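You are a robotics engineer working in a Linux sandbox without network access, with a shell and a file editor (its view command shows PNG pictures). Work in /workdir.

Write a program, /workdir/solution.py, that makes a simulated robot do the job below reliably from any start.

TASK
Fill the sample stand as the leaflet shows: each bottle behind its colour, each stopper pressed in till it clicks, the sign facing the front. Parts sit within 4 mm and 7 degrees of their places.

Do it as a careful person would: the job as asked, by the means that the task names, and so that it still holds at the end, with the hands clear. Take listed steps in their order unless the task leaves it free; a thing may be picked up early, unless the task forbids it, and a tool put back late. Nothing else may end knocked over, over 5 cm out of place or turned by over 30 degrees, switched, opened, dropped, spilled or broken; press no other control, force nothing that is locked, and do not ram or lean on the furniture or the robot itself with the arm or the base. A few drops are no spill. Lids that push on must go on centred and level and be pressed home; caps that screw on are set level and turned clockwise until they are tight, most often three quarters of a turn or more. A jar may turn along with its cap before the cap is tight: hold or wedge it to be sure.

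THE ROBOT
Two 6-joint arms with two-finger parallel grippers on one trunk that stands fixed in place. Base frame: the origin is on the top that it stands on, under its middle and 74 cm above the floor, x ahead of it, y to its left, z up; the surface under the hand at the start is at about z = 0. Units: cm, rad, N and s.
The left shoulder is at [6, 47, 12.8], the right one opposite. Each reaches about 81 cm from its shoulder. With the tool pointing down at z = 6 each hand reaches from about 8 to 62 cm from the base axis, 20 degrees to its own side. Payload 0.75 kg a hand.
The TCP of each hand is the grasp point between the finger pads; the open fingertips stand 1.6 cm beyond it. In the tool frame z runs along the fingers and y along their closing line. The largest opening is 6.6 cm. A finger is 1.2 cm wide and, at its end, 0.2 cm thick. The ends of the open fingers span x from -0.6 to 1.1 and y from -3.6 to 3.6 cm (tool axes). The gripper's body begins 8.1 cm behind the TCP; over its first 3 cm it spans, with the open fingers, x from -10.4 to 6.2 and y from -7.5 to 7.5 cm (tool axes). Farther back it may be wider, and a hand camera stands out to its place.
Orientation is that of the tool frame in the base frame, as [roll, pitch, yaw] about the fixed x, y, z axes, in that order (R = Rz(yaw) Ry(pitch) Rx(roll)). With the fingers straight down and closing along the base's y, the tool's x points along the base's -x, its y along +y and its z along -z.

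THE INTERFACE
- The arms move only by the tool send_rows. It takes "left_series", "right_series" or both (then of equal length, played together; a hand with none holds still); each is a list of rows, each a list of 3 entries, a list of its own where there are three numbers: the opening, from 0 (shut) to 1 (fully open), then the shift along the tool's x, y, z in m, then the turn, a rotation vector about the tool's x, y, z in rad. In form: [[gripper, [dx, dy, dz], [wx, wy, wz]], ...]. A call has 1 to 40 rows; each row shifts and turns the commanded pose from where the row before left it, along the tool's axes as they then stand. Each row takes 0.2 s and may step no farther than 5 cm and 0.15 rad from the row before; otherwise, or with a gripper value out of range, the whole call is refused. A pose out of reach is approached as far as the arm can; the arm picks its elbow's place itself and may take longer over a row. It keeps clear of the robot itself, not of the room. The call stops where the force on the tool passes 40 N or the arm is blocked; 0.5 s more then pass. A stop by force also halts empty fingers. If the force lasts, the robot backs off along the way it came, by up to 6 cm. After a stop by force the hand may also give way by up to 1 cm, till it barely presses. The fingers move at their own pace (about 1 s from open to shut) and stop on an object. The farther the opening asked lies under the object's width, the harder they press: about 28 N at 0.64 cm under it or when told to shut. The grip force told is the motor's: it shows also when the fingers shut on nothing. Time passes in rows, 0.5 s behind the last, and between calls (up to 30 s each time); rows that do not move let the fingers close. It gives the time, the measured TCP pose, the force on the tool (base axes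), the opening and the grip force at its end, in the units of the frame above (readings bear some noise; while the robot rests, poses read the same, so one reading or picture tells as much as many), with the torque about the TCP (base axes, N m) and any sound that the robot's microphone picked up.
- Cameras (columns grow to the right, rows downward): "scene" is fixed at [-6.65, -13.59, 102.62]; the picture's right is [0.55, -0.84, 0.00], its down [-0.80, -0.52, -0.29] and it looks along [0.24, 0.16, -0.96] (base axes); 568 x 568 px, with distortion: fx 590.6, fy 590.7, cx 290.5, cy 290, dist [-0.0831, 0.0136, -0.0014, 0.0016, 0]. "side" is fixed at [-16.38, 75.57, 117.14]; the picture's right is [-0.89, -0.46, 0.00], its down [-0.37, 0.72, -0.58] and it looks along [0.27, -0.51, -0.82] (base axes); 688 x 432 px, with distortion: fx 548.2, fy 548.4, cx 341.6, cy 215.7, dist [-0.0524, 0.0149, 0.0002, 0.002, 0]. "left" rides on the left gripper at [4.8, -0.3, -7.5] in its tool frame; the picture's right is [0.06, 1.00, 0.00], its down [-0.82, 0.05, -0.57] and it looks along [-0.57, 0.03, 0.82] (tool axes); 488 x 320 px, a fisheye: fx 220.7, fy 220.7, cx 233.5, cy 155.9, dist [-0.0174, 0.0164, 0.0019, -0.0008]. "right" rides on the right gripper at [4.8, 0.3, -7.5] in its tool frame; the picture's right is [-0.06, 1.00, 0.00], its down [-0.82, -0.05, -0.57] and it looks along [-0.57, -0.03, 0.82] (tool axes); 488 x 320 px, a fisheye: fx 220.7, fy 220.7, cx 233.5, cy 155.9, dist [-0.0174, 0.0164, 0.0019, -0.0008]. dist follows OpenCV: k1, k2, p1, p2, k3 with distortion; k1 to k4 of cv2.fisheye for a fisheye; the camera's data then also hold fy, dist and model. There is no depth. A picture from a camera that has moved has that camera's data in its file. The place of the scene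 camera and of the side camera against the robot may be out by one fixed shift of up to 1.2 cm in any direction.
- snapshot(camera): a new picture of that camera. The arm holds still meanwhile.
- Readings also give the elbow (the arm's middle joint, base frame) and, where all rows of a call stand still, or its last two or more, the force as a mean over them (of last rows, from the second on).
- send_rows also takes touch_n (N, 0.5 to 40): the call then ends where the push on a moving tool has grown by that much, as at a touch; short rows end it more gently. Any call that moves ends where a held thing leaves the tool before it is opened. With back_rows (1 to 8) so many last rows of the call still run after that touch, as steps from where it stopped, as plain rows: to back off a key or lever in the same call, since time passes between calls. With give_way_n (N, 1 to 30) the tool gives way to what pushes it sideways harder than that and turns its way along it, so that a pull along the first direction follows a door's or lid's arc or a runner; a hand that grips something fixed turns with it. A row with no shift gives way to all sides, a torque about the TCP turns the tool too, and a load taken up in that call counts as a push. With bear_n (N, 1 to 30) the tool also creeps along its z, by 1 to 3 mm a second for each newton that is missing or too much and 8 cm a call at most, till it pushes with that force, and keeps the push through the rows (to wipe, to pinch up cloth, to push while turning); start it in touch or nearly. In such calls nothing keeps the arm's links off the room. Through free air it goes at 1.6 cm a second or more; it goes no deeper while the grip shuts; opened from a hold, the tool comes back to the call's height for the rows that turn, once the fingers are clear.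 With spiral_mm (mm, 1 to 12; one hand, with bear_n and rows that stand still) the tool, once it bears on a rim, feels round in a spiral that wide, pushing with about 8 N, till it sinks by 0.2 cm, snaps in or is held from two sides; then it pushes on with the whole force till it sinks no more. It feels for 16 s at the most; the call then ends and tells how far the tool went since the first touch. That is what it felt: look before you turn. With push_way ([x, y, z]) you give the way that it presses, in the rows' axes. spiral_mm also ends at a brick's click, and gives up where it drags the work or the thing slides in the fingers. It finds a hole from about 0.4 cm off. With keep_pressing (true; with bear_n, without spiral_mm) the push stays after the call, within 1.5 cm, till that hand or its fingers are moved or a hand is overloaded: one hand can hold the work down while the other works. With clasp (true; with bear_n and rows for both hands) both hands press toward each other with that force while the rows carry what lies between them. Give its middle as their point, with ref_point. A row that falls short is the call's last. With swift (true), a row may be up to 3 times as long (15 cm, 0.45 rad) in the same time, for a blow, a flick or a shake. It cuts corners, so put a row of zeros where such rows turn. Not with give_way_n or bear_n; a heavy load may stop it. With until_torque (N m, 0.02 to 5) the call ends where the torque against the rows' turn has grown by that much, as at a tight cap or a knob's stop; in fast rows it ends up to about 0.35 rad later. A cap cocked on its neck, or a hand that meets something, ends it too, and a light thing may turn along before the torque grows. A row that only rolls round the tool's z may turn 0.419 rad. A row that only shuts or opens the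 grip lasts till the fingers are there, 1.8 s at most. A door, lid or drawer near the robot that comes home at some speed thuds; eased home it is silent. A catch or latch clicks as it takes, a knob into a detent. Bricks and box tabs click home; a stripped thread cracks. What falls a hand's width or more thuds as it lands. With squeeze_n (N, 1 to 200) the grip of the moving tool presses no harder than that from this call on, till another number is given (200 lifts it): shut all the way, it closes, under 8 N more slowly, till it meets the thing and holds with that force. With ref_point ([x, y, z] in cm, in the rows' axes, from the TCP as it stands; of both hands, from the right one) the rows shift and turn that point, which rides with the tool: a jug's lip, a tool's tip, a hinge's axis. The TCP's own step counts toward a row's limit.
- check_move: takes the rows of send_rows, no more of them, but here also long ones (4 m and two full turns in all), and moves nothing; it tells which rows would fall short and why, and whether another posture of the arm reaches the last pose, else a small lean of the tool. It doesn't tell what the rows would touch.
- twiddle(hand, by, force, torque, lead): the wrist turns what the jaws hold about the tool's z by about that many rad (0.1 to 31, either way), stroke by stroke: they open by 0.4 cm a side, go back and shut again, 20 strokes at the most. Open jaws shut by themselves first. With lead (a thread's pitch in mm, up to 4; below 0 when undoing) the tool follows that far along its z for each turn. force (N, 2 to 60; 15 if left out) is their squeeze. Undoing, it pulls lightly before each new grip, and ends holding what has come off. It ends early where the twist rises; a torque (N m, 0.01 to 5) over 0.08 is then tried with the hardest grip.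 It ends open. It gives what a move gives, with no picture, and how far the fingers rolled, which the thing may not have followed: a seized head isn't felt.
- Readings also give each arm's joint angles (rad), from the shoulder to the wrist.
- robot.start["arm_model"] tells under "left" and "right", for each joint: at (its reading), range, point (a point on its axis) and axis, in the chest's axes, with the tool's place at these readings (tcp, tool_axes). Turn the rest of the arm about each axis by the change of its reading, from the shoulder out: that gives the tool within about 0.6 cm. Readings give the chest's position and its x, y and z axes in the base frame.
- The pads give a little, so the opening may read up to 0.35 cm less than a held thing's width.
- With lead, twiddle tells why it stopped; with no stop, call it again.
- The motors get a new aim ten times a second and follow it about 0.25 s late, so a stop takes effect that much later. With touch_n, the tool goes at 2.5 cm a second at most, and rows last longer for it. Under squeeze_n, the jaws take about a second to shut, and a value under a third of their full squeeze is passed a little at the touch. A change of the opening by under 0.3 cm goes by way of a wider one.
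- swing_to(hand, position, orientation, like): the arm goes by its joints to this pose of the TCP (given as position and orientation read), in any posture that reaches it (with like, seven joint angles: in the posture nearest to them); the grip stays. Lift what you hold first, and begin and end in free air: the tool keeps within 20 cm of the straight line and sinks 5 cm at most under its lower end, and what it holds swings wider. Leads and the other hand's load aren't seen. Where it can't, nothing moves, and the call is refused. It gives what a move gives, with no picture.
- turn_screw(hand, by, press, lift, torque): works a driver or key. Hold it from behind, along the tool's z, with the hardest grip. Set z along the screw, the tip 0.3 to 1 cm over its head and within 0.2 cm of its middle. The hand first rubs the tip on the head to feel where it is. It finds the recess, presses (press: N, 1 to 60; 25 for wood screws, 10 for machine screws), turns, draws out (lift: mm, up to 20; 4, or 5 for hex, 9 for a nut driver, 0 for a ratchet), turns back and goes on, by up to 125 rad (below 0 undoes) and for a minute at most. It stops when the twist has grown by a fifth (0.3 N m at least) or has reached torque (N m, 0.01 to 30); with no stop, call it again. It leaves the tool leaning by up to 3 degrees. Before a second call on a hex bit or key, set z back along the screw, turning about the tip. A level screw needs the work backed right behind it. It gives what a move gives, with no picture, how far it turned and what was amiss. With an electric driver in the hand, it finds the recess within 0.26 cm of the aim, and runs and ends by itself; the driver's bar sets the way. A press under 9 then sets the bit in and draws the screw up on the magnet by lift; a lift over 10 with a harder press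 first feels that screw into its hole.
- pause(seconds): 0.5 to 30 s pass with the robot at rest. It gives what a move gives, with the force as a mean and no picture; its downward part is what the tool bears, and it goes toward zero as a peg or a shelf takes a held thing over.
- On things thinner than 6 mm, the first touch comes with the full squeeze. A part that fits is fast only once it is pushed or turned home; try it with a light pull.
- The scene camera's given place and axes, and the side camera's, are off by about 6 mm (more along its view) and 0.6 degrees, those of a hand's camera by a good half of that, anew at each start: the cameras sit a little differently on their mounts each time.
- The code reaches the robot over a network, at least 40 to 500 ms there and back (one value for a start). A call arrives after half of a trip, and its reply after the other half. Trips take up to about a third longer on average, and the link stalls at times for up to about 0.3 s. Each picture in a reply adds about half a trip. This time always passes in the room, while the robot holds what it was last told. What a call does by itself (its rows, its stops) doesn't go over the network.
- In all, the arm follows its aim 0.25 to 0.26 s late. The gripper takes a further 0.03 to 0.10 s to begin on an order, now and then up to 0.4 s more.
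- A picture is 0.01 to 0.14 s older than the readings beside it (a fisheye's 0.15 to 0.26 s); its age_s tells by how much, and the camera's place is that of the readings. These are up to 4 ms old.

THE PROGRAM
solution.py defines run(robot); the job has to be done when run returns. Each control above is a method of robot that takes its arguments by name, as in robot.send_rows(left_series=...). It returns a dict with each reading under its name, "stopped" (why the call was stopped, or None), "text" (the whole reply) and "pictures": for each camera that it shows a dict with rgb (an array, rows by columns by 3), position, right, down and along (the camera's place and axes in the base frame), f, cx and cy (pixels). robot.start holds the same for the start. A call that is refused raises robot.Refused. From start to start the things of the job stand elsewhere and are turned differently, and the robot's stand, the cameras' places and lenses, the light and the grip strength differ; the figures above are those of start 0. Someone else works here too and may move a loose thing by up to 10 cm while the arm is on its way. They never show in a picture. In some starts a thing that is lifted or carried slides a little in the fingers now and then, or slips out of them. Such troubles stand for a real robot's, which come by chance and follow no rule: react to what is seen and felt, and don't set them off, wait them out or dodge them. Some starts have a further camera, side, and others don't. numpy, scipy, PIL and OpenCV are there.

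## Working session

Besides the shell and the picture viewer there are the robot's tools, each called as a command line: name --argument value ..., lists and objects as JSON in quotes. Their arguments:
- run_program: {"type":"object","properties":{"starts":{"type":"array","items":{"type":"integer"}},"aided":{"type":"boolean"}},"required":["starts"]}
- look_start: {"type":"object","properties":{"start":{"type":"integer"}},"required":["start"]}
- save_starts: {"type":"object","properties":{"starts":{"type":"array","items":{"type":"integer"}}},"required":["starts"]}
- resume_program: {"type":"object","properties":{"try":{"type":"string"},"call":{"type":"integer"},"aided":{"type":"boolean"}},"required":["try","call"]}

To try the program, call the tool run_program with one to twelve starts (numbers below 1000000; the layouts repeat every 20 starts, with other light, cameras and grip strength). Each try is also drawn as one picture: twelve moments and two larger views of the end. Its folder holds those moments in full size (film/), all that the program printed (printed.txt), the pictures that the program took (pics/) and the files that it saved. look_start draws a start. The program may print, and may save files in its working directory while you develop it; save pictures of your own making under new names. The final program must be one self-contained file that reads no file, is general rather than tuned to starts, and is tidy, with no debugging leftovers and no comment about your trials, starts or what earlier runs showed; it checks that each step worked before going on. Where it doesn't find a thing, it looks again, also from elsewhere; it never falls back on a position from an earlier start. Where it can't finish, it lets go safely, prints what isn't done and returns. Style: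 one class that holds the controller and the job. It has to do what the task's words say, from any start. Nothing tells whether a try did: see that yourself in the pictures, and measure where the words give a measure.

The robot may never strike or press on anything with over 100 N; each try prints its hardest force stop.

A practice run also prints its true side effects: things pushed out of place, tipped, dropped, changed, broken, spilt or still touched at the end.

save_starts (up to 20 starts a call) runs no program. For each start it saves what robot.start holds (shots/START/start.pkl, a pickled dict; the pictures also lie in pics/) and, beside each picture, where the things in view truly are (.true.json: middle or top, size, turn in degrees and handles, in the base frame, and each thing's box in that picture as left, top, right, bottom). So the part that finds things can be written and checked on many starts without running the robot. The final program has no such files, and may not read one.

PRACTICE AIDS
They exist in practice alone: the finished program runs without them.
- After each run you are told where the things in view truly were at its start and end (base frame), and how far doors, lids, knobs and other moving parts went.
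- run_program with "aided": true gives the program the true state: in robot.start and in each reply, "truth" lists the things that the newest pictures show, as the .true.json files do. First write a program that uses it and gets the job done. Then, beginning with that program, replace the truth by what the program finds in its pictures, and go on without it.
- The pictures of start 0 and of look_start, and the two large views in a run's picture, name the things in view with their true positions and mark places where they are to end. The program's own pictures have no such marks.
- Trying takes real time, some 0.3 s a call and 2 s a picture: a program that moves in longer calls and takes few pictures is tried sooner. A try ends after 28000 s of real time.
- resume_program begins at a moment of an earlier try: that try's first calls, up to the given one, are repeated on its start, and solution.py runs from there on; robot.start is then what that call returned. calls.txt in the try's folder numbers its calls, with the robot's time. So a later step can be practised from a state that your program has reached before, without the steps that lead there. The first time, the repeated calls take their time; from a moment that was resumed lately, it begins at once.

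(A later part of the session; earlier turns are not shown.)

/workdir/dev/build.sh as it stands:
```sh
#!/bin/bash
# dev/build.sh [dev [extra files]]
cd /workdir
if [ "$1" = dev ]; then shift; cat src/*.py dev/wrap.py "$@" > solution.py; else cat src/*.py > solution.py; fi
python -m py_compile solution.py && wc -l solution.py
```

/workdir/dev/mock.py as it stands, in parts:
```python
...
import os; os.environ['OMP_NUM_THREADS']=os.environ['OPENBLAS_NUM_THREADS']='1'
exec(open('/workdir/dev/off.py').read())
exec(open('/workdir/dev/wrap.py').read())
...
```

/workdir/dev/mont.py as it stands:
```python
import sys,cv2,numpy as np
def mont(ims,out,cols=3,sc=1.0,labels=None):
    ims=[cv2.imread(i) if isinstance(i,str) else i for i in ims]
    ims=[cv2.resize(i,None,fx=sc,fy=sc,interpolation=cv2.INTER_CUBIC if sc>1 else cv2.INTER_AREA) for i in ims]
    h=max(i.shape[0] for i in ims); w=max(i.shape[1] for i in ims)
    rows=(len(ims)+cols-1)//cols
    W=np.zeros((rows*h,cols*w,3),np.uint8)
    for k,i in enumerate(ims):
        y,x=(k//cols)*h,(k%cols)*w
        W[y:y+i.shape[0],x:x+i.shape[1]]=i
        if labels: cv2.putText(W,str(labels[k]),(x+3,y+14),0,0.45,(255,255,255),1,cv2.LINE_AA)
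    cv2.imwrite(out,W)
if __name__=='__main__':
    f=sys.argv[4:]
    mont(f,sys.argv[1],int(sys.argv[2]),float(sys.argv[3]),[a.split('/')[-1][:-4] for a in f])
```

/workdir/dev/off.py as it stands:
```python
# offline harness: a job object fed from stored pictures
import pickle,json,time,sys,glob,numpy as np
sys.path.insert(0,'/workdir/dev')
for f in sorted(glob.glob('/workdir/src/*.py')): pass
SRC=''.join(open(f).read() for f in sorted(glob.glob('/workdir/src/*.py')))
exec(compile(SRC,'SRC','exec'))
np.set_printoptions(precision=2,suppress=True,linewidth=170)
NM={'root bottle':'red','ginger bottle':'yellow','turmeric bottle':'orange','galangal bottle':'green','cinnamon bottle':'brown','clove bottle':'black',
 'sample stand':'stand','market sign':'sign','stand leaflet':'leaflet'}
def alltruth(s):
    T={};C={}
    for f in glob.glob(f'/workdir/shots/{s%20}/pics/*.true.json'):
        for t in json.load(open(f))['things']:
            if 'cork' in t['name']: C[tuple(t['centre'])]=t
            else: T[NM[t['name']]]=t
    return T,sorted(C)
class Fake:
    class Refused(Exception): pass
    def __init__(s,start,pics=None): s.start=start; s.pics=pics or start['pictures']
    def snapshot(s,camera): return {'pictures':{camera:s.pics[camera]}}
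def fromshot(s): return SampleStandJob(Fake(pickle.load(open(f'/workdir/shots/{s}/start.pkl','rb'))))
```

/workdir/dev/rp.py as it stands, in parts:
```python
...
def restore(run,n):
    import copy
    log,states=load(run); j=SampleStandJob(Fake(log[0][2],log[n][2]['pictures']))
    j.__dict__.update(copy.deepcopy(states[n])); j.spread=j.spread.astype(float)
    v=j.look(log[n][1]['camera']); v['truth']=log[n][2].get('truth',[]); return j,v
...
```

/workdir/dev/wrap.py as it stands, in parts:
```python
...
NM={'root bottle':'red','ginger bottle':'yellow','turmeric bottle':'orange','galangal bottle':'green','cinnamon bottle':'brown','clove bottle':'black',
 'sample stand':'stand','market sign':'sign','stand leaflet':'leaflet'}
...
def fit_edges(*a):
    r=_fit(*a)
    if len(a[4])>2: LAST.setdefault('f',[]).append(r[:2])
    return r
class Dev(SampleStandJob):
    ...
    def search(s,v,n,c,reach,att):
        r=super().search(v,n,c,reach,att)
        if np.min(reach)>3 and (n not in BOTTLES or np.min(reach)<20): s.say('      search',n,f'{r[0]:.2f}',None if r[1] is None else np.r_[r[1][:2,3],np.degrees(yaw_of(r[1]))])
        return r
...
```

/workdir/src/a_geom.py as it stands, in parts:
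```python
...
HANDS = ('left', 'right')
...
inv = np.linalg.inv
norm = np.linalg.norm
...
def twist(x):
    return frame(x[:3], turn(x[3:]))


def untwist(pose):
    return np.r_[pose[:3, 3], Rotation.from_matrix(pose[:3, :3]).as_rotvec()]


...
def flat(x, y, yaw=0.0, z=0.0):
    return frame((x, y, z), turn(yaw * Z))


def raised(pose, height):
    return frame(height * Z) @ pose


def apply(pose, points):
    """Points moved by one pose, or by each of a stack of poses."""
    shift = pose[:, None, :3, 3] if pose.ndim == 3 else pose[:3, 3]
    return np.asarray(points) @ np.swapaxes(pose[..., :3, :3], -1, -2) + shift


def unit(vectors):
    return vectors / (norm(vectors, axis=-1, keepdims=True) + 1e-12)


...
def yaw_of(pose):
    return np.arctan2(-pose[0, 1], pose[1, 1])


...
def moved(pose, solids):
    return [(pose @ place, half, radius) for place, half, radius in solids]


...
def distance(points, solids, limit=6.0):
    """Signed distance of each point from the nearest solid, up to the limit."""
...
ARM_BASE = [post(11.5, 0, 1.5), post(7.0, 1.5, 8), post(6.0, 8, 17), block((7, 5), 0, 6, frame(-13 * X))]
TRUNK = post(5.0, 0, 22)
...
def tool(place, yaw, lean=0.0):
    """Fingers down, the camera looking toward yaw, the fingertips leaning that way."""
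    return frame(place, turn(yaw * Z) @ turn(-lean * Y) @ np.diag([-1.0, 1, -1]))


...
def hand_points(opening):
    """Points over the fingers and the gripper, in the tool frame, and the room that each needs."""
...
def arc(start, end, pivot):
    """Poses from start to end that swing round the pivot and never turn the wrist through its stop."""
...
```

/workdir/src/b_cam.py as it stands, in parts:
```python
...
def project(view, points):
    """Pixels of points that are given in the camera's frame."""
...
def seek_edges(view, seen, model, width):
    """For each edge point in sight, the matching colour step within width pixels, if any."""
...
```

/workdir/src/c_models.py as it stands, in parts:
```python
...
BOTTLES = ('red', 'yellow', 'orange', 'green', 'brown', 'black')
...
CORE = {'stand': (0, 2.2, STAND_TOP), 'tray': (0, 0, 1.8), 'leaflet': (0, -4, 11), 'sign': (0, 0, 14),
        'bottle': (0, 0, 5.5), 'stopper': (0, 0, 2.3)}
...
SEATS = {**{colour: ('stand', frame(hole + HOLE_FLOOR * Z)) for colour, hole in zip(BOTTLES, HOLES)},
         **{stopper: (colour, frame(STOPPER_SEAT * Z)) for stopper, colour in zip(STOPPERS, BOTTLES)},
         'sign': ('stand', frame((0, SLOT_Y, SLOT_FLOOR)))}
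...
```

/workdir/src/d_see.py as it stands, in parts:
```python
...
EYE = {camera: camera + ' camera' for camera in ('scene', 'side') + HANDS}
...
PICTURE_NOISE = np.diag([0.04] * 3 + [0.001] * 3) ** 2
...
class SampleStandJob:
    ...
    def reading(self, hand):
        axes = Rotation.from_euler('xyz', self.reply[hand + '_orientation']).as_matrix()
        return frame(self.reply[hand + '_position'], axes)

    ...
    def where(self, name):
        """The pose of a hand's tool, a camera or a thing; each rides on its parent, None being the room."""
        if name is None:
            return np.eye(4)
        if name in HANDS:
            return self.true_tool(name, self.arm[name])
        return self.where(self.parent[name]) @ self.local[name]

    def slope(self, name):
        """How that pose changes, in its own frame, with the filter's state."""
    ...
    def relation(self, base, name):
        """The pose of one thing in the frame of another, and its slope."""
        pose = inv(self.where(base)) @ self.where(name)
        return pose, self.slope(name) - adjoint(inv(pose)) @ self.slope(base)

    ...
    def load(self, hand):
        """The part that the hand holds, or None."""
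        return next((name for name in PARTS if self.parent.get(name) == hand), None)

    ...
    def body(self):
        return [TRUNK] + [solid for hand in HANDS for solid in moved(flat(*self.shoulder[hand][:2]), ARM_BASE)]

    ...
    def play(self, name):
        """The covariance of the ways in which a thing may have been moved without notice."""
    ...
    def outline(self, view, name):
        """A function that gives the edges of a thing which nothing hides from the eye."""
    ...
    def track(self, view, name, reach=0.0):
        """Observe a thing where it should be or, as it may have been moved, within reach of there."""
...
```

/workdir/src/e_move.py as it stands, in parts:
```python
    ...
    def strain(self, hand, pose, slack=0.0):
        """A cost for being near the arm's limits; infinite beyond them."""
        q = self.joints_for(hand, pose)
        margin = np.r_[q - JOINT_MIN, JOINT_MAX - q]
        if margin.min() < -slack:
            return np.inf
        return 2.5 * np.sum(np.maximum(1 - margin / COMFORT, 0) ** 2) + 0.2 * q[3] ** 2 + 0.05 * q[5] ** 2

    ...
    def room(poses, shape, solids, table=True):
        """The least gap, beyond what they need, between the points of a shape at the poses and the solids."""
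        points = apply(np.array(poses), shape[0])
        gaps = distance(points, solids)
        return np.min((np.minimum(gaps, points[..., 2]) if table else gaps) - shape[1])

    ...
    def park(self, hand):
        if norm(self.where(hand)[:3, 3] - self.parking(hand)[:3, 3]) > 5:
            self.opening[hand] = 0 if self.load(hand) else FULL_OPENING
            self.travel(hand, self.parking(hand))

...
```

View /workdir/v/a.png

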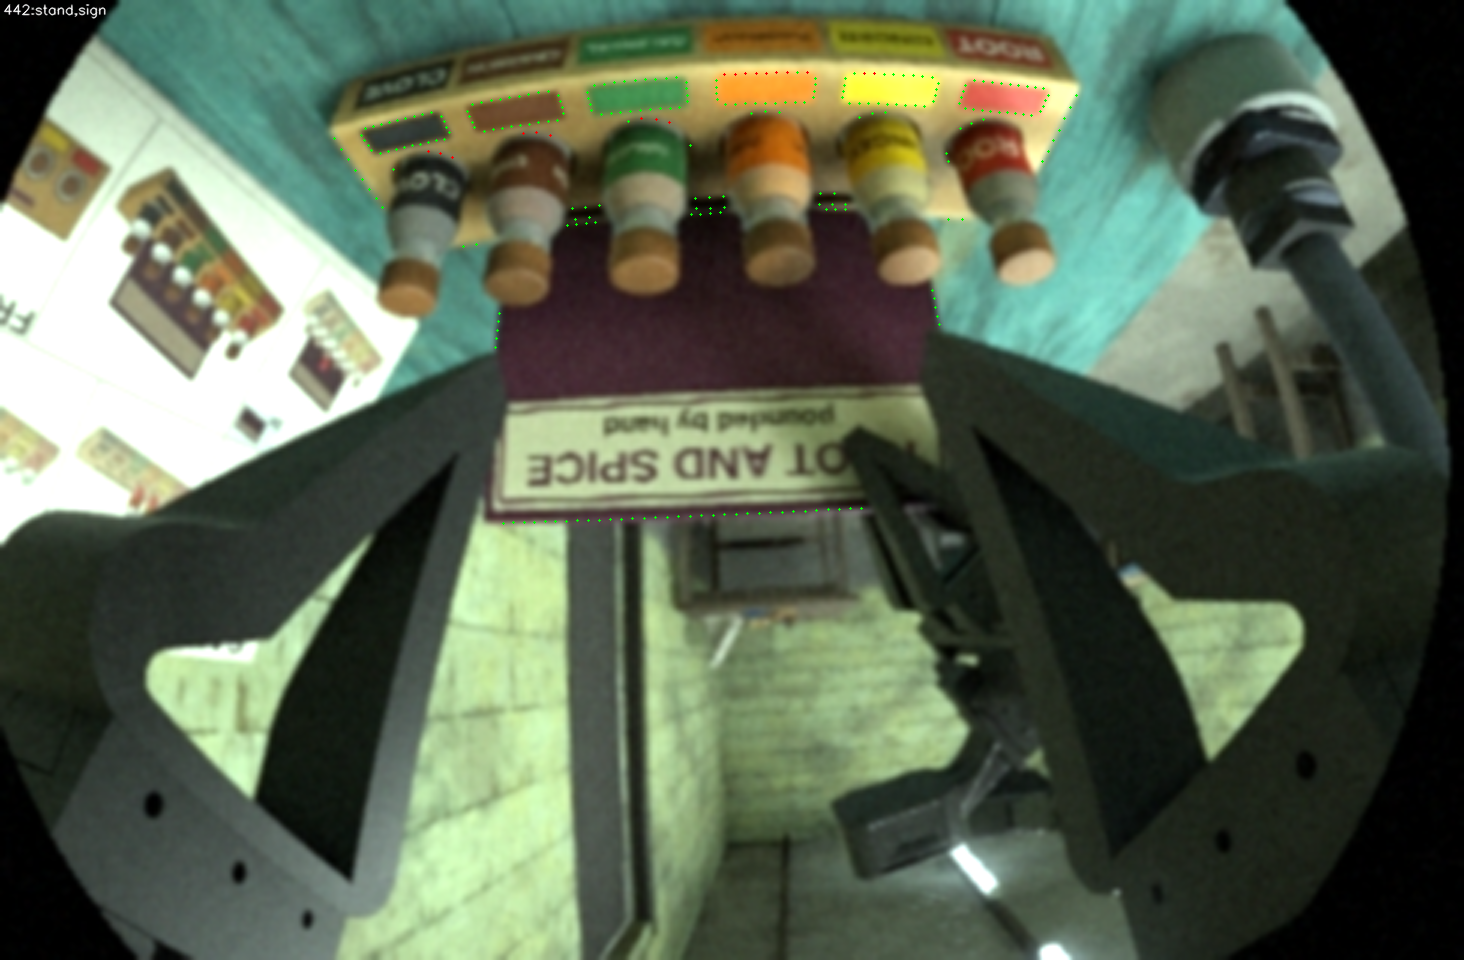

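```bash
cd /workdir && cat > dev/q10.py <<'E'
exec(open('/workdir/dev/rp.py').read().split("if __name__")[0])
def one(run,n):
    j,v=restore(run,n); T={NM.get(t['name']):t for t in v['truth']}
    if 'stand' not in T or not j.track(v,'stand'): return
    j.track(v,'sign')
    ts=flat(*T['stand']['centre'][:2],np.radians(T['stand']['yaw'])); c=apply(j.where('stand')@inv(ts),np.array(T['sign']['centre']))
    p=j.where('sign').copy(); p[:3,3]+=c-apply(p,7.25*Z); v['guess']=p; seen=inv(v['pose'])@p; eye=inv(seen)[:3,3]
    m=j.outline(v,'sign')(eye); vis,f,tg,nr=seek_edges(v,seen,m,3); r=np.sum((tg-project(v,apply(seen,m[:,:3])))*nr,1)*norm(m[:,:3]-eye,axis=1)/v['f']
    G={'bottom':m[:,2]<0.01,'top':m[:,2]>14.49,'-x':m[:,0]<-9.99,'+x':m[:,0]>9.99}
    print(run,n,'tilt',T['sign']['tilt'],'eye',eye.round(0),*[f'{k} {np.median(r[g&f]):.2f}({(g&f).sum()})' for k,g in G.items() if (g&f).sum()>2])
for n in (319,325,330,337,344,351,365): one('012_start22',n)
for n in (355,359,363): one('012_start25',n)
E
python dev/q10.py; python dev/rp.py 012_start22 6 75 304:sign 319:sign 012_start25/342:sign 012_start25/355:sign >/dev/null; python -c "
import cv2;im=cv2.imread('/workdir/v/a.png');print(im.shape);cv2.imwrite('/workdir/v/a.png',im[:1800])"
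```

```text
012_start22 319 tilt 0 eye [ -0. -26.  11.] bottom -0.11(35) top 0.01(32) +x 0.09(12)
012_start22 325 tilt 0 eye [ -0. -25.  20.] bottom -0.13(12) top -0.17(33) -x -0.04(5) +x 0.00(4)
012_start22 330 tilt 0 eye [ -0. -25.  20.] bottom -0.13(12) top -0.18(33) -x -0.09(4) +x 0.09(4)
012_start22 337 tilt 1 eye [ -0. -25.  20.] bottom -0.17(6) top -0.11(32) -x -0.03(4) +x 0.03(3)
012_start22 344 tilt 1 eye [ -0. -25.  20.] bottom -0.09(12) top -0.12(33) -x -0.08(5) +x 0.07(4)
012_start22 351 tilt 2 eye [ -0. -25.  20.] bottom -0.08(12) top -0.13(33) -x -0.04(5) +x 0.02(4)
012_start22 365 tilt 1 eye [ -0. -25.  21.] bottom -0.13(10) top -0.14(33) -x -0.07(5) +x 0.01(5)
012_start25 355 tilt 3 eye [ -0. -26.  13.] bottom -0.05(36) top -0.00(30) +x -0.05(15)
012_start25 359 tilt 0 eye [ -1. -26.  20.] bottom -0.18(11) top -0.14(29) -x 0.04(7) +x -0.04(7)
012_start25 363 tilt 4 eye [ -1. -26.  23.] top 0.05(37) -x -0.01(7) +x -0.05(6)
(3600, 900, 3)
```

```bash
cd /workdir && cat > /tmp/t.py <<'E'
exec(open('/workdir/dev/rp.py').read().split("if __name__")[0])
ims=[]
for run,n in (('012_start22',330),('012_start25',359),('012_start22',304),('012_start22',309)):
    j,v=restore(run,n); j.track(v,'sign'); p=j.where('sign')
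    for pt in ((-9,0,14.5) if n!=309 else (9,0,14.5),(0,0,0) if n>320 else (9,0,0)):
        c=project(v,apply(inv(v['pose'])@p,np.array(pt,float))); x,y=np.clip(np.int32(c)-[23,17],0,[440,284])
        ims.append(cv2.resize(np.clip(v['image'][y:y+34,x:x+46]*1.5,0,255).astype(np.uint8)[...,::-1],None,fx=8,fy=8,interpolation=cv2.INTER_CUBIC))
mont(ims,'/workdir/v/a.png',4,1.0,[str(i) for i in range(8)])
E
python /tmp/t.py
```

```text
(no output)
```

View /workdir/v/a.png

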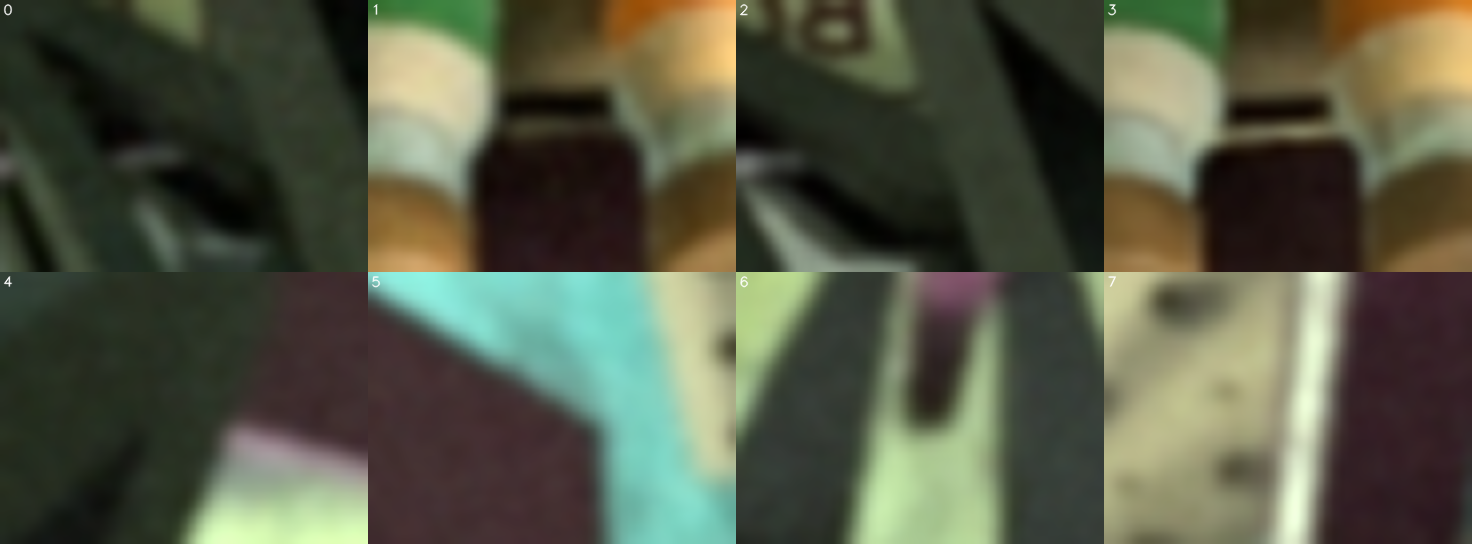

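```bash
cd /workdir && cat > dev/x1.py <<'E'
def exp(j):
    rng=np.random.default_rng(1); out=[]; R=j.robot._r
    for h in HANDS: j.park(h)
    for h in HANDS:
        k=0; shape=hand_points(4.4)
        while k<260:
            c=j.shoulder[h][:2] if k%2 else np.zeros(2); a=rng.uniform(-2.2,2.2); r=rng.uniform(10,28) if k%2 else rng.uniform(4,24)
            p=tool((c[0]+r*np.cos(a),c[1]+r*np.sin(a),rng.choice([3.5,6,11,18])),rng.uniform(-3.14,3.14),rng.uniform(-0.4,0.7))
            if j.strain(h,p)>6 or j.strain(h,raised(p,8))>9: continue
            g=j.room([p],shape,j.body(),table=False)
            if not -2<g<5: continue
            k+=1; a=j.reading(h); path=arc(a,raised(p,22-p[2,3]+4),j.shoulder[h]); path=[a]+path[2:-1:3]+[path[-1],p]
            rows=[[0.67,(s[:3]/100).tolist(),s[3:].tolist()] for s in [untwist(inv(u)@w) for u,w in zip(path,path[1:])]]
            try: t=R.check_move(**{h+'_series':rows})['text']
            except R.Refused as e: t='REFUSED '+str(e)
            out.append((h,p,len(rows),g,t))
    pickle.dump((out,j.shoulder),open('probe.pkl','wb'))
E
dev/build.sh dev dev/x1.py
```

```text
1658 solution.py
```

run_program --starts '[20]' --aided true

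```text
start 20: the program ran to its end; ended at 243 s after 522 calls; force stops 0; side effects: none; picture: runs/013_start20/film.png
truly, at the start (base frame, cm): sample stand middle [22.5, 5.5, 2.0], turned -115.0 degrees; root bottle middle [38.9, 39.2, 4.1], turned 3.0 degrees; ginger bottle middle [24.3, 48.9, 4.1], turned 22.0 degrees; turmeric bottle middle [28.4, 29.1, 4.1], turned -13.0 degrees; galangal bottle middle [2.9, 29.1, 4.1], turned -30.0 degrees; cinnamon bottle middle [12.2, 27.1, 4.1], turned -13.0 degrees; clove bottle middle [36.7, 32.4, 4.1], turned 65.0 degrees; market sign middle [32.0, -27.0, 7.7], turned -90.0 degrees; cork stopper middle [15.2, -21.5, 2.0], turned -90.0 degrees; cork stopper middle [20.8, -21.5, 2.0], turned -90.0 degrees; cork stopper middle [15.2, -27.0, 2.0], turned -90.0 degrees; cork stopper middle [20.8, -27.0, 2.0], turned -90.0 degrees; cork stopper middle [15.2, -32.5, 2.0], turned -90.0 degrees; cork stopper middle [20.8, -32.5, 2.0], turned -90.0 degrees; stand leaflet middle [52.1, 3.3, 13.3], turned -88.0 degrees
truly, at the end (base frame, cm): sample stand middle [22.5, 5.5, 2.0], turned -115.0 degrees; root bottle middle [38.9, 39.2, 4.1], turned 3.0 degrees; ginger bottle middle [24.3, 48.9, 4.1], turned 22.0 degrees; turmeric bottle middle [28.4, 29.1, 4.1], turned -13.0 degrees; galangal bottle middle [2.9, 29.1, 4.1], turned -30.0 degrees; cinnamon bottle middle [12.2, 27.1, 4.1], turned -13.0 degrees; clove bottle middle [36.7, 32.4, 4.1], turned 65.0 degrees; market sign middle [32.0, -27.0, 7.7], turned -90.0 degrees; cork stopper middle [15.2, -21.5, 2.0], turned -90.0 degrees; cork stopper middle [20.8, -21.5, 2.0], turned -90.0 degrees; cork stopper middle [15.2, -27.0, 2.0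], turned -90.0 degrees; cork stopper middle [20.8, -27.0, 2.0], turned -90.0 degrees; cork stopper middle [15.2, -32.5, 2.0], turned -90.0 degrees; cork stopper middle [20.8, -32.5, 2.0], turned -90.0 degrees
troubles 0 pics 0 calls 3 real 292 cpu 4
```

```bash
cd /workdir && cat > dev/q11.py <<'E'
exec(open('/workdir/dev/off.py').read())
import re,collections
out,sh=pickle.load(open('/workdir/runs/013_start20/probe.pkl','rb'))
C=collections.Counter(re.sub(r'[\d.]+','N',t)[:150] for *_,t in out)
if len(sys.argv)<2:
    for k,v in C.most_common(5): print(v,k)
j=fromshot(0); shape=hand_points(4.4); D=[]
for h,p,n,g,t in out:
    bad=bool(re.search(rf"row {n}: the arm would meet the robot's body",t)); other=not bad and 'short' in t and f'row {n}:' in t
    P=apply(p,shape[0]); gb=distance(P,moved(flat(*sh[h][:2]),ARM_BASE),20).min(); gt=distance(P,[TRUNK],20).min()
    if not other: D.append((h,p,bad,gb,gt))
for nm,k,o in (('base',3,4),('trunk',4,3)):
    for lo in range(-1,6):
        S=[d for d in D if lo<=d[k]<lo+1 and d[o]>7]; print(nm,lo,len(S),sum(d[2] for d in S),end=' | ')
    print()
for h,p,bad,gb,gt in sorted([d for d in D if d[2]],key=lambda d:-min(d[3:]))[:14]:
    P=apply(p,shape[0]); c=sh[h]*(1,1,0) if gb<gt else np.zeros(3); i=np.argmin(distance(P,moved(flat(*sh[h][:2]),ARM_BASE) if gb<gt else [TRUNK],20))
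    print(h,p[:3,3].round(0),f'yaw {yaw_of(p):.1f} gb {gb:.1f} gt {gt:.1f}','near',(P[i]-c).round(0),'tool',shape[0][i].round(0))
E
python dev/q11.py
```

```text
431 every row is in reach
30 right hand would fall short: row N (row N: the arm would meet the robot's body; short by N cm and N rad; no clear posture reaches the last pose from h
19 left hand would fall short: row N (row N: the arm would meet the robot's body; short by N cm and N rad; no clear posture reaches the last pose from he
3 right hand would fall short: row N (row N: the arm is stretched; short by N cm and N rad; another posture of the arm reaches the last pose)
3 right hand would fall short: row N, N (row N: the arm is stretched; short by N cm and N rad; another posture of the arm reaches the last pose)
base -1 38 14 | base 0 36 17 | base 1 32 8 | base 2 31 5 | base 3 42 0 | base 4 42 0 | base 5 23 0 | 
trunk -1 45 1 | trunk 0 44 1 | trunk 1 34 1 | trunk 2 41 0 | trunk 3 32 0 | trunk 4 29 0 | trunk 5 25 0 | 
left [23. 51.  4.] yaw -1.7 gb 2.9 gt 20.0 near [ 9.  2. 12.] tool [-4. -8. -8.]
right [ 21. -40.   6.] yaw -1.1 gb 2.8 gt 20.0 near [ 8.  4. 14.] tool [-1. -8. -8.]
right [ 22. -43.   4.] yaw 1.6 gb 2.3 gt 20.0 near [13.  3.  3.] tool [1. 3. 1.]
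right [ 21. -39.   4.] yaw 2.6 gb 2.2 gt 20.0 near [ 7.  3. 16.] tool [ -4.   8. -12.]
left [15. 56.  6.] yaw -1.8 gb 2.0 gt 20.0 near [ 5.  6. 18.] tool [-10.  -3.  -8.]
right [  1. -60.   6.] yaw 0.3 gb 2.0 gt 20.0 near [ 1. -8. 18.] tool [-12.   3.  -8.]
right [ -1. -60.   6.] yaw 2.1 gb 1.8 gt 20.0 near [-2. -8. 15.] tool [-4. -8. -8.]
right [  1. -62.   6.] yaw 0.0 gb 1.6 gt 20.0 near [-0. -8. 17.] tool [ -4.   8. -11.]
right [ 21. -49.   6.] yaw 1.4 gb 1.5 gt 20.0 near [ 7. -2. 14.] tool [-2.  8. -8.]
left [19. 55.  4.] yaw 2.1 gb 1.3 gt 20.0 near [11.  7.  2.] tool [-0.  3.  2.]
left [ 6.  7. 18.] yaw -2.3 gb 20.0 gt 1.3 near [-4. -1. 23.] tool [-12.  -2.  -8.]
right [ 20. -48.   4.] yaw 0.3 gb 1.2 gt 20.0 near [13.  1.  2.] tool [1. 3. 2.]
right [  9. -62.   4.] yaw 0.6 gb 1.2 gt 20.0 near [  2. -12.   2.] tool [0. 3. 2.]
right [  1. -57.   6.] yaw -1.9 gb 1.0 gt 20.0 near [-3. -6. 14.] tool [ 6.  0. -7.]
```

```bash
cd /workdir && cat > dev/q12.py <<'E'
exec(open('/workdir/dev/rp.py').read().split("if __name__")[0])
import re
from scipy.optimize import least_squares
from scipy.sparse import lil_matrix
CASES=[]
for run in ('012_start20','012_start22','012_start25','012_start27'):
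    k=0
    for l in open(f'/workdir/runs/{run}/out.txt'):
        m=re.match(r'\[(\d+)\]\s+[lr] (stopper \d) (ok|FAIL)',l)
        if m and not(run=='012_start20' and int(m[1])>290):
            j,v=restore(run,int(m[1])); n=m[2]
            if j.parent[n] in HANDS: j.track(v,'stand'); j.track(v,SEATS[n][0])
            elif j.parent[n] in BOTTLES: j.track(v,'stand')
            v.pop('likeness'); v['likeness']={}
            CASES.append((run,int(m[1]),n,'held' if j.parent[n] in HANDS else 'seat' if j.parent[n] in BOTTLES else 'tray' if j.parent[n] else 'table',j,v))
import copy
def trial(step):
    global FROM_CORK; FROM_CORK=step; S={}
    for run,i,n,k,j,v in CASES:
        v['guess']=j.where(n); seen,slope=j.relation(EYE[v['camera']],n); sp=slope@j.spread@slope.T+PICTURE_NOISE+j.play(n)
        w=np.clip(0.6*v['f']/norm(apply(seen,CORE['stopper'])),4,12)
        g,s,p,_=fit_edges(v,seen,sp,j.outline(v,n),np.geomspace(w,2,6),seen); S.setdefault(k,[]).append((g,s))
    print(np.round(step,2),*[f'{k} n={len(x)} good {np.mean(x,0)[0]:.0f} share {np.mean(x,0)[1]:.2f} worst {np.sort(np.array(x)[:,1])[:3]}' for k,x in S.items()],sep=' | ')
for st in ((-0.6,0.8,0),(-0.3,0.85,0.35),(0,0.85,0.5),(0.3,0.75,0.6),(-0.5,0.5,0.7)): trial(st)
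pickle.dump([(r,i,n,k) for r,i,n,k,*_ in CASES],open('/tmp/cc.pkl','wb'))
FROM_CORK=(-0.3,0.85,0.35); D=[]
for run,i,n,k,j,v in CASES:
    if not j.track(v,n): continue
    T=[t for t in v['truth'] if 'cork' in t['name']]; p=j.where(n); B={NM.get(t['name']):t for t in v['truth']}; b=SEATS[n][0]; tr=None
    if k=='held' and b in B and norm(j.where(b)[:2,3]-p[:2,3])<2:
        off=apply(j.where(b),4.1*Z)-B[b]['centre']; tr=min([np.array(t['centre'])+off for t in T],key=lambda c:norm(c-p[:3,3]))
    elif k=='held': continue
    v['guess']=p; seen=inv(v['pose'])@p; m=j.outline(v,n)(inv(seen)[:3,3]); vis,f,tg,nr=seek_edges(v,seen,m,2)
    g=np.where(abs(m[:,5])>0.9,0,np.where(m[:,2]>2,1,2))
    D.append(dict(v=v,cam=v['pose'],pose=p,P=m[f,:3],g=g[f],tg=tg[f],nr=nr[f],tr=tr,k=k))
TH0=np.array([1.35,1.32,2.57,1.35,1.1])
def res(x,split=False):
    th=x[:5]; out=[]; R=[]
    for i,d in enumerate(D):
        e=np.r_[x[5+5*i:10+5*i],0]; pose=d['pose']@twist(e); g=d['g']
        P=np.c_[unit(d['P'][:,:2])*th[[0,1,3]][g][:,None],np.where(g==0,d['P'][:,2],th[[2,2,4]][g])]
        r=np.sum((project(d['v'],apply(inv(d['cam'])@pose,P))-d['tg'])*d['nr'],1); R.append(r); out.append(r/0.6/(1+(r/0.7)**2)**.25)
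        out.append(np.r_[e[:2]/0.15,e[2]/0.08,e[3:5]/0.01] if d['tr'] is None else np.r_[(apply(pose,1.3*Z)-d['tr'])/0.05,e[3:5]/0.02])
    out.append((th-TH0)/0.1)
    return R if split else np.concatenate(out)
x0=np.r_[TH0,np.zeros(5*len(D))]; S=lil_matrix((len(res(x0)),len(x0))); S[:,:5]=1; a=0
for i,d in enumerate(D): b=a+len(d['g'])+5; S[a:b,5+5*i:10+5*i]=1; a=b
s=least_squares(res,x0,jac_sparsity=S,x_scale='jac',max_nfev=30); np.set_printoptions(precision=3); print(s.x[:5])
for x in (x0,s.x):
  R=res(x,True)
  for k in ('held','tray','seat'):
    r=np.concatenate([r for r,d in zip(R,D) if d['k']==k]); g=np.concatenate([d['g'] for d in D if d['k']==k])
    print(k,' | '.join(f'{(g==q).sum()} {np.median(r[g==q]):.2f} {np.median(abs(r[g==q])):.2f}' for q in range(3) if (g==q).any()))
E
python dev/q12.py
```

```text
[-0.6  0.8  0. ] | tray n=51 good 35 share 0.87 worst [0.62 0.68 0.68] | held n=53 good 20 share 0.80 worst [0.38 0.41 0.55] | table n=8 good 40 share 1.00 worst [1. 1. 1.] | seat n=18 good 33 share 0.84 worst [0.65 0.65 0.68]
[-0.3   0.85  0.35] | tray n=51 good 30 share 0.75 worst [0.38 0.38 0.42] | held n=53 good 21 share 0.86 worst [0.65 0.7  0.7 ] | table n=8 good 38 share 0.96 worst [0.85 0.88 0.97] | seat n=18 good 32 share 0.80 worst [0.62 0.65 0.65]
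[0.   0.85 0.5 ] | tray n=51 good 28 share 0.71 worst [0.38 0.4  0.42] | held n=53 good 21 share 0.87 worst [0.65 0.7  0.72] | table n=8 good 37 share 0.92 worst [0.72 0.82 0.95] | seat n=18 good 31 share 0.78 worst [0.65 0.65 0.65]
[0.3  0.75 0.6 ] | tray n=51 good 27 share 0.67 worst [0.38 0.4  0.4 ] | held n=53 good 21 share 0.87 worst [0.65 0.67 0.72] | table n=8 good 35 share 0.87 worst [0.53 0.75 0.9 ] | seat n=18 good 31 share 0.78 worst [0.65 0.65 0.65]
[-0.5  0.5  0.7] | tray n=51 good 33 share 0.84 worst [0.5  0.57 0.64] | held n=53 good 21 share 0.85 worst [0.65 0.65 0.67] | table n=8 good 40 share 1.00 worst [0.97 1.   1.  ] | seat n=18 good 33 share 0.82 worst [0.65 0.68 0.68]
[1.365 1.35  2.491 1.341 1.065]
held 31 -0.29 0.32 | 466 -0.04 0.17 | 558 0.00 0.18
tray 283 -0.39 0.58 | 701 0.00 0.35 | 645 0.01 0.14
seat 117 -0.13 0.24 | 249 0.10 0.34 | 242 0.15 0.18
held 31 0.27 0.32 | 466 0.04 0.16 | 558 0.03 0.16
tray 283 -0.15 0.46 | 701 -0.05 0.28 | 645 -0.02 0.14
seat 117 -0.01 0.21 | 249 0.03 0.21 | 242 0.02 0.13
```

```bash
cd /workdir && grep -H "MOVED\|FAIL\|heard" runs/012_start2[0257]/out.txt runs/012_start21/out.txt runs/010*/out.txt | grep -v "snap" | sed 's/runs.//; s/.out.txt//' | cut -c1-130 | grep -v "010_start7.*stand FAIL\|012_start27.*stand FAIL\|012_start20.*stopper 4 FAIL" | head -40; awk -F'[][]' '$2>=232 && $2<=262' runs/012_start20/out.txt | grep "^\[[0-9]*\] [A-Z]" | cut -c1-100; tail -5 runs/012_start25/out.txt | cut -c1-150
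```

```text
012_start22:[3]     s black FAIL 16/0.20 d=0.00   err [-40.63 -88.73 0.0] tilt 0.0/0
012_start25:[41]     l red ok 82/0.81 d=0.39 MOVED  err [0.67 -2.04 -0.02] tilt 0.1/0
012_start25:[326]     l stand FAIL 26/1.00 d=0.00   err [0.59 -2.12 0.01] tilt 0.1/0 dyaw 0.0
012_start21:[285]     l brown ok 41/0.85 d=0.42 MOVED  err [-0.98 -0.49 0.07] tilt 0.8/1
012_start21:[420]     l brown ok 86/0.81 d=0.34 MOVED  err [-1.04 -0.53 0.04] tilt 0.4/1
012_start21:[435]     l brown ok 91/0.81 d=0.37 MOVED  err [-1.01 -0.59 0.01] tilt 0.4/1
010_start2:[354]     l green ok 84/0.81 d=0.29 MOVED  err [-1.4 -0.02 0.04] tilt 1.9/2
[234] FETCH stopper 2 t=579.1
[236] GRASP right stopper 2 [13.56 -32.82 3.73 -0.26 0.5] t=582.1
[242] DELIVER right stopper 2 t=595.9
[244] INSERT right stopper 2 [23.6 12.41 11.62 1.39 0.51] right t=600.9
[249] RELEASE right stopper 2 yellow t=612.0
[252] FETCH stopper 3 t=616.1
[254] GRASP right stopper 3 [19.34 -27.46 3.77 1.31 0.35] t=622.2
[261] DELIVER right stopper 3 t=638.1
[359]     r sign ok 46/0.81 d=0.20   err [0.58 -2.07 -0.12] tilt 0.3/0 dyaw 0.1
[359]   OVER sign est miss [-0.03 0.0 2.68] rel err [-0.05 0.13 -0.13]
[360]   lowered left -0.19 F [-1.3 -0.8 2.5]
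[360] RELEASE left sign stand t=850.8
[363]     r stand ok 190/0.93 d=0.02   err [0.6 -2.2 0.01] tilt 0.1/0 dyaw 0.1
```

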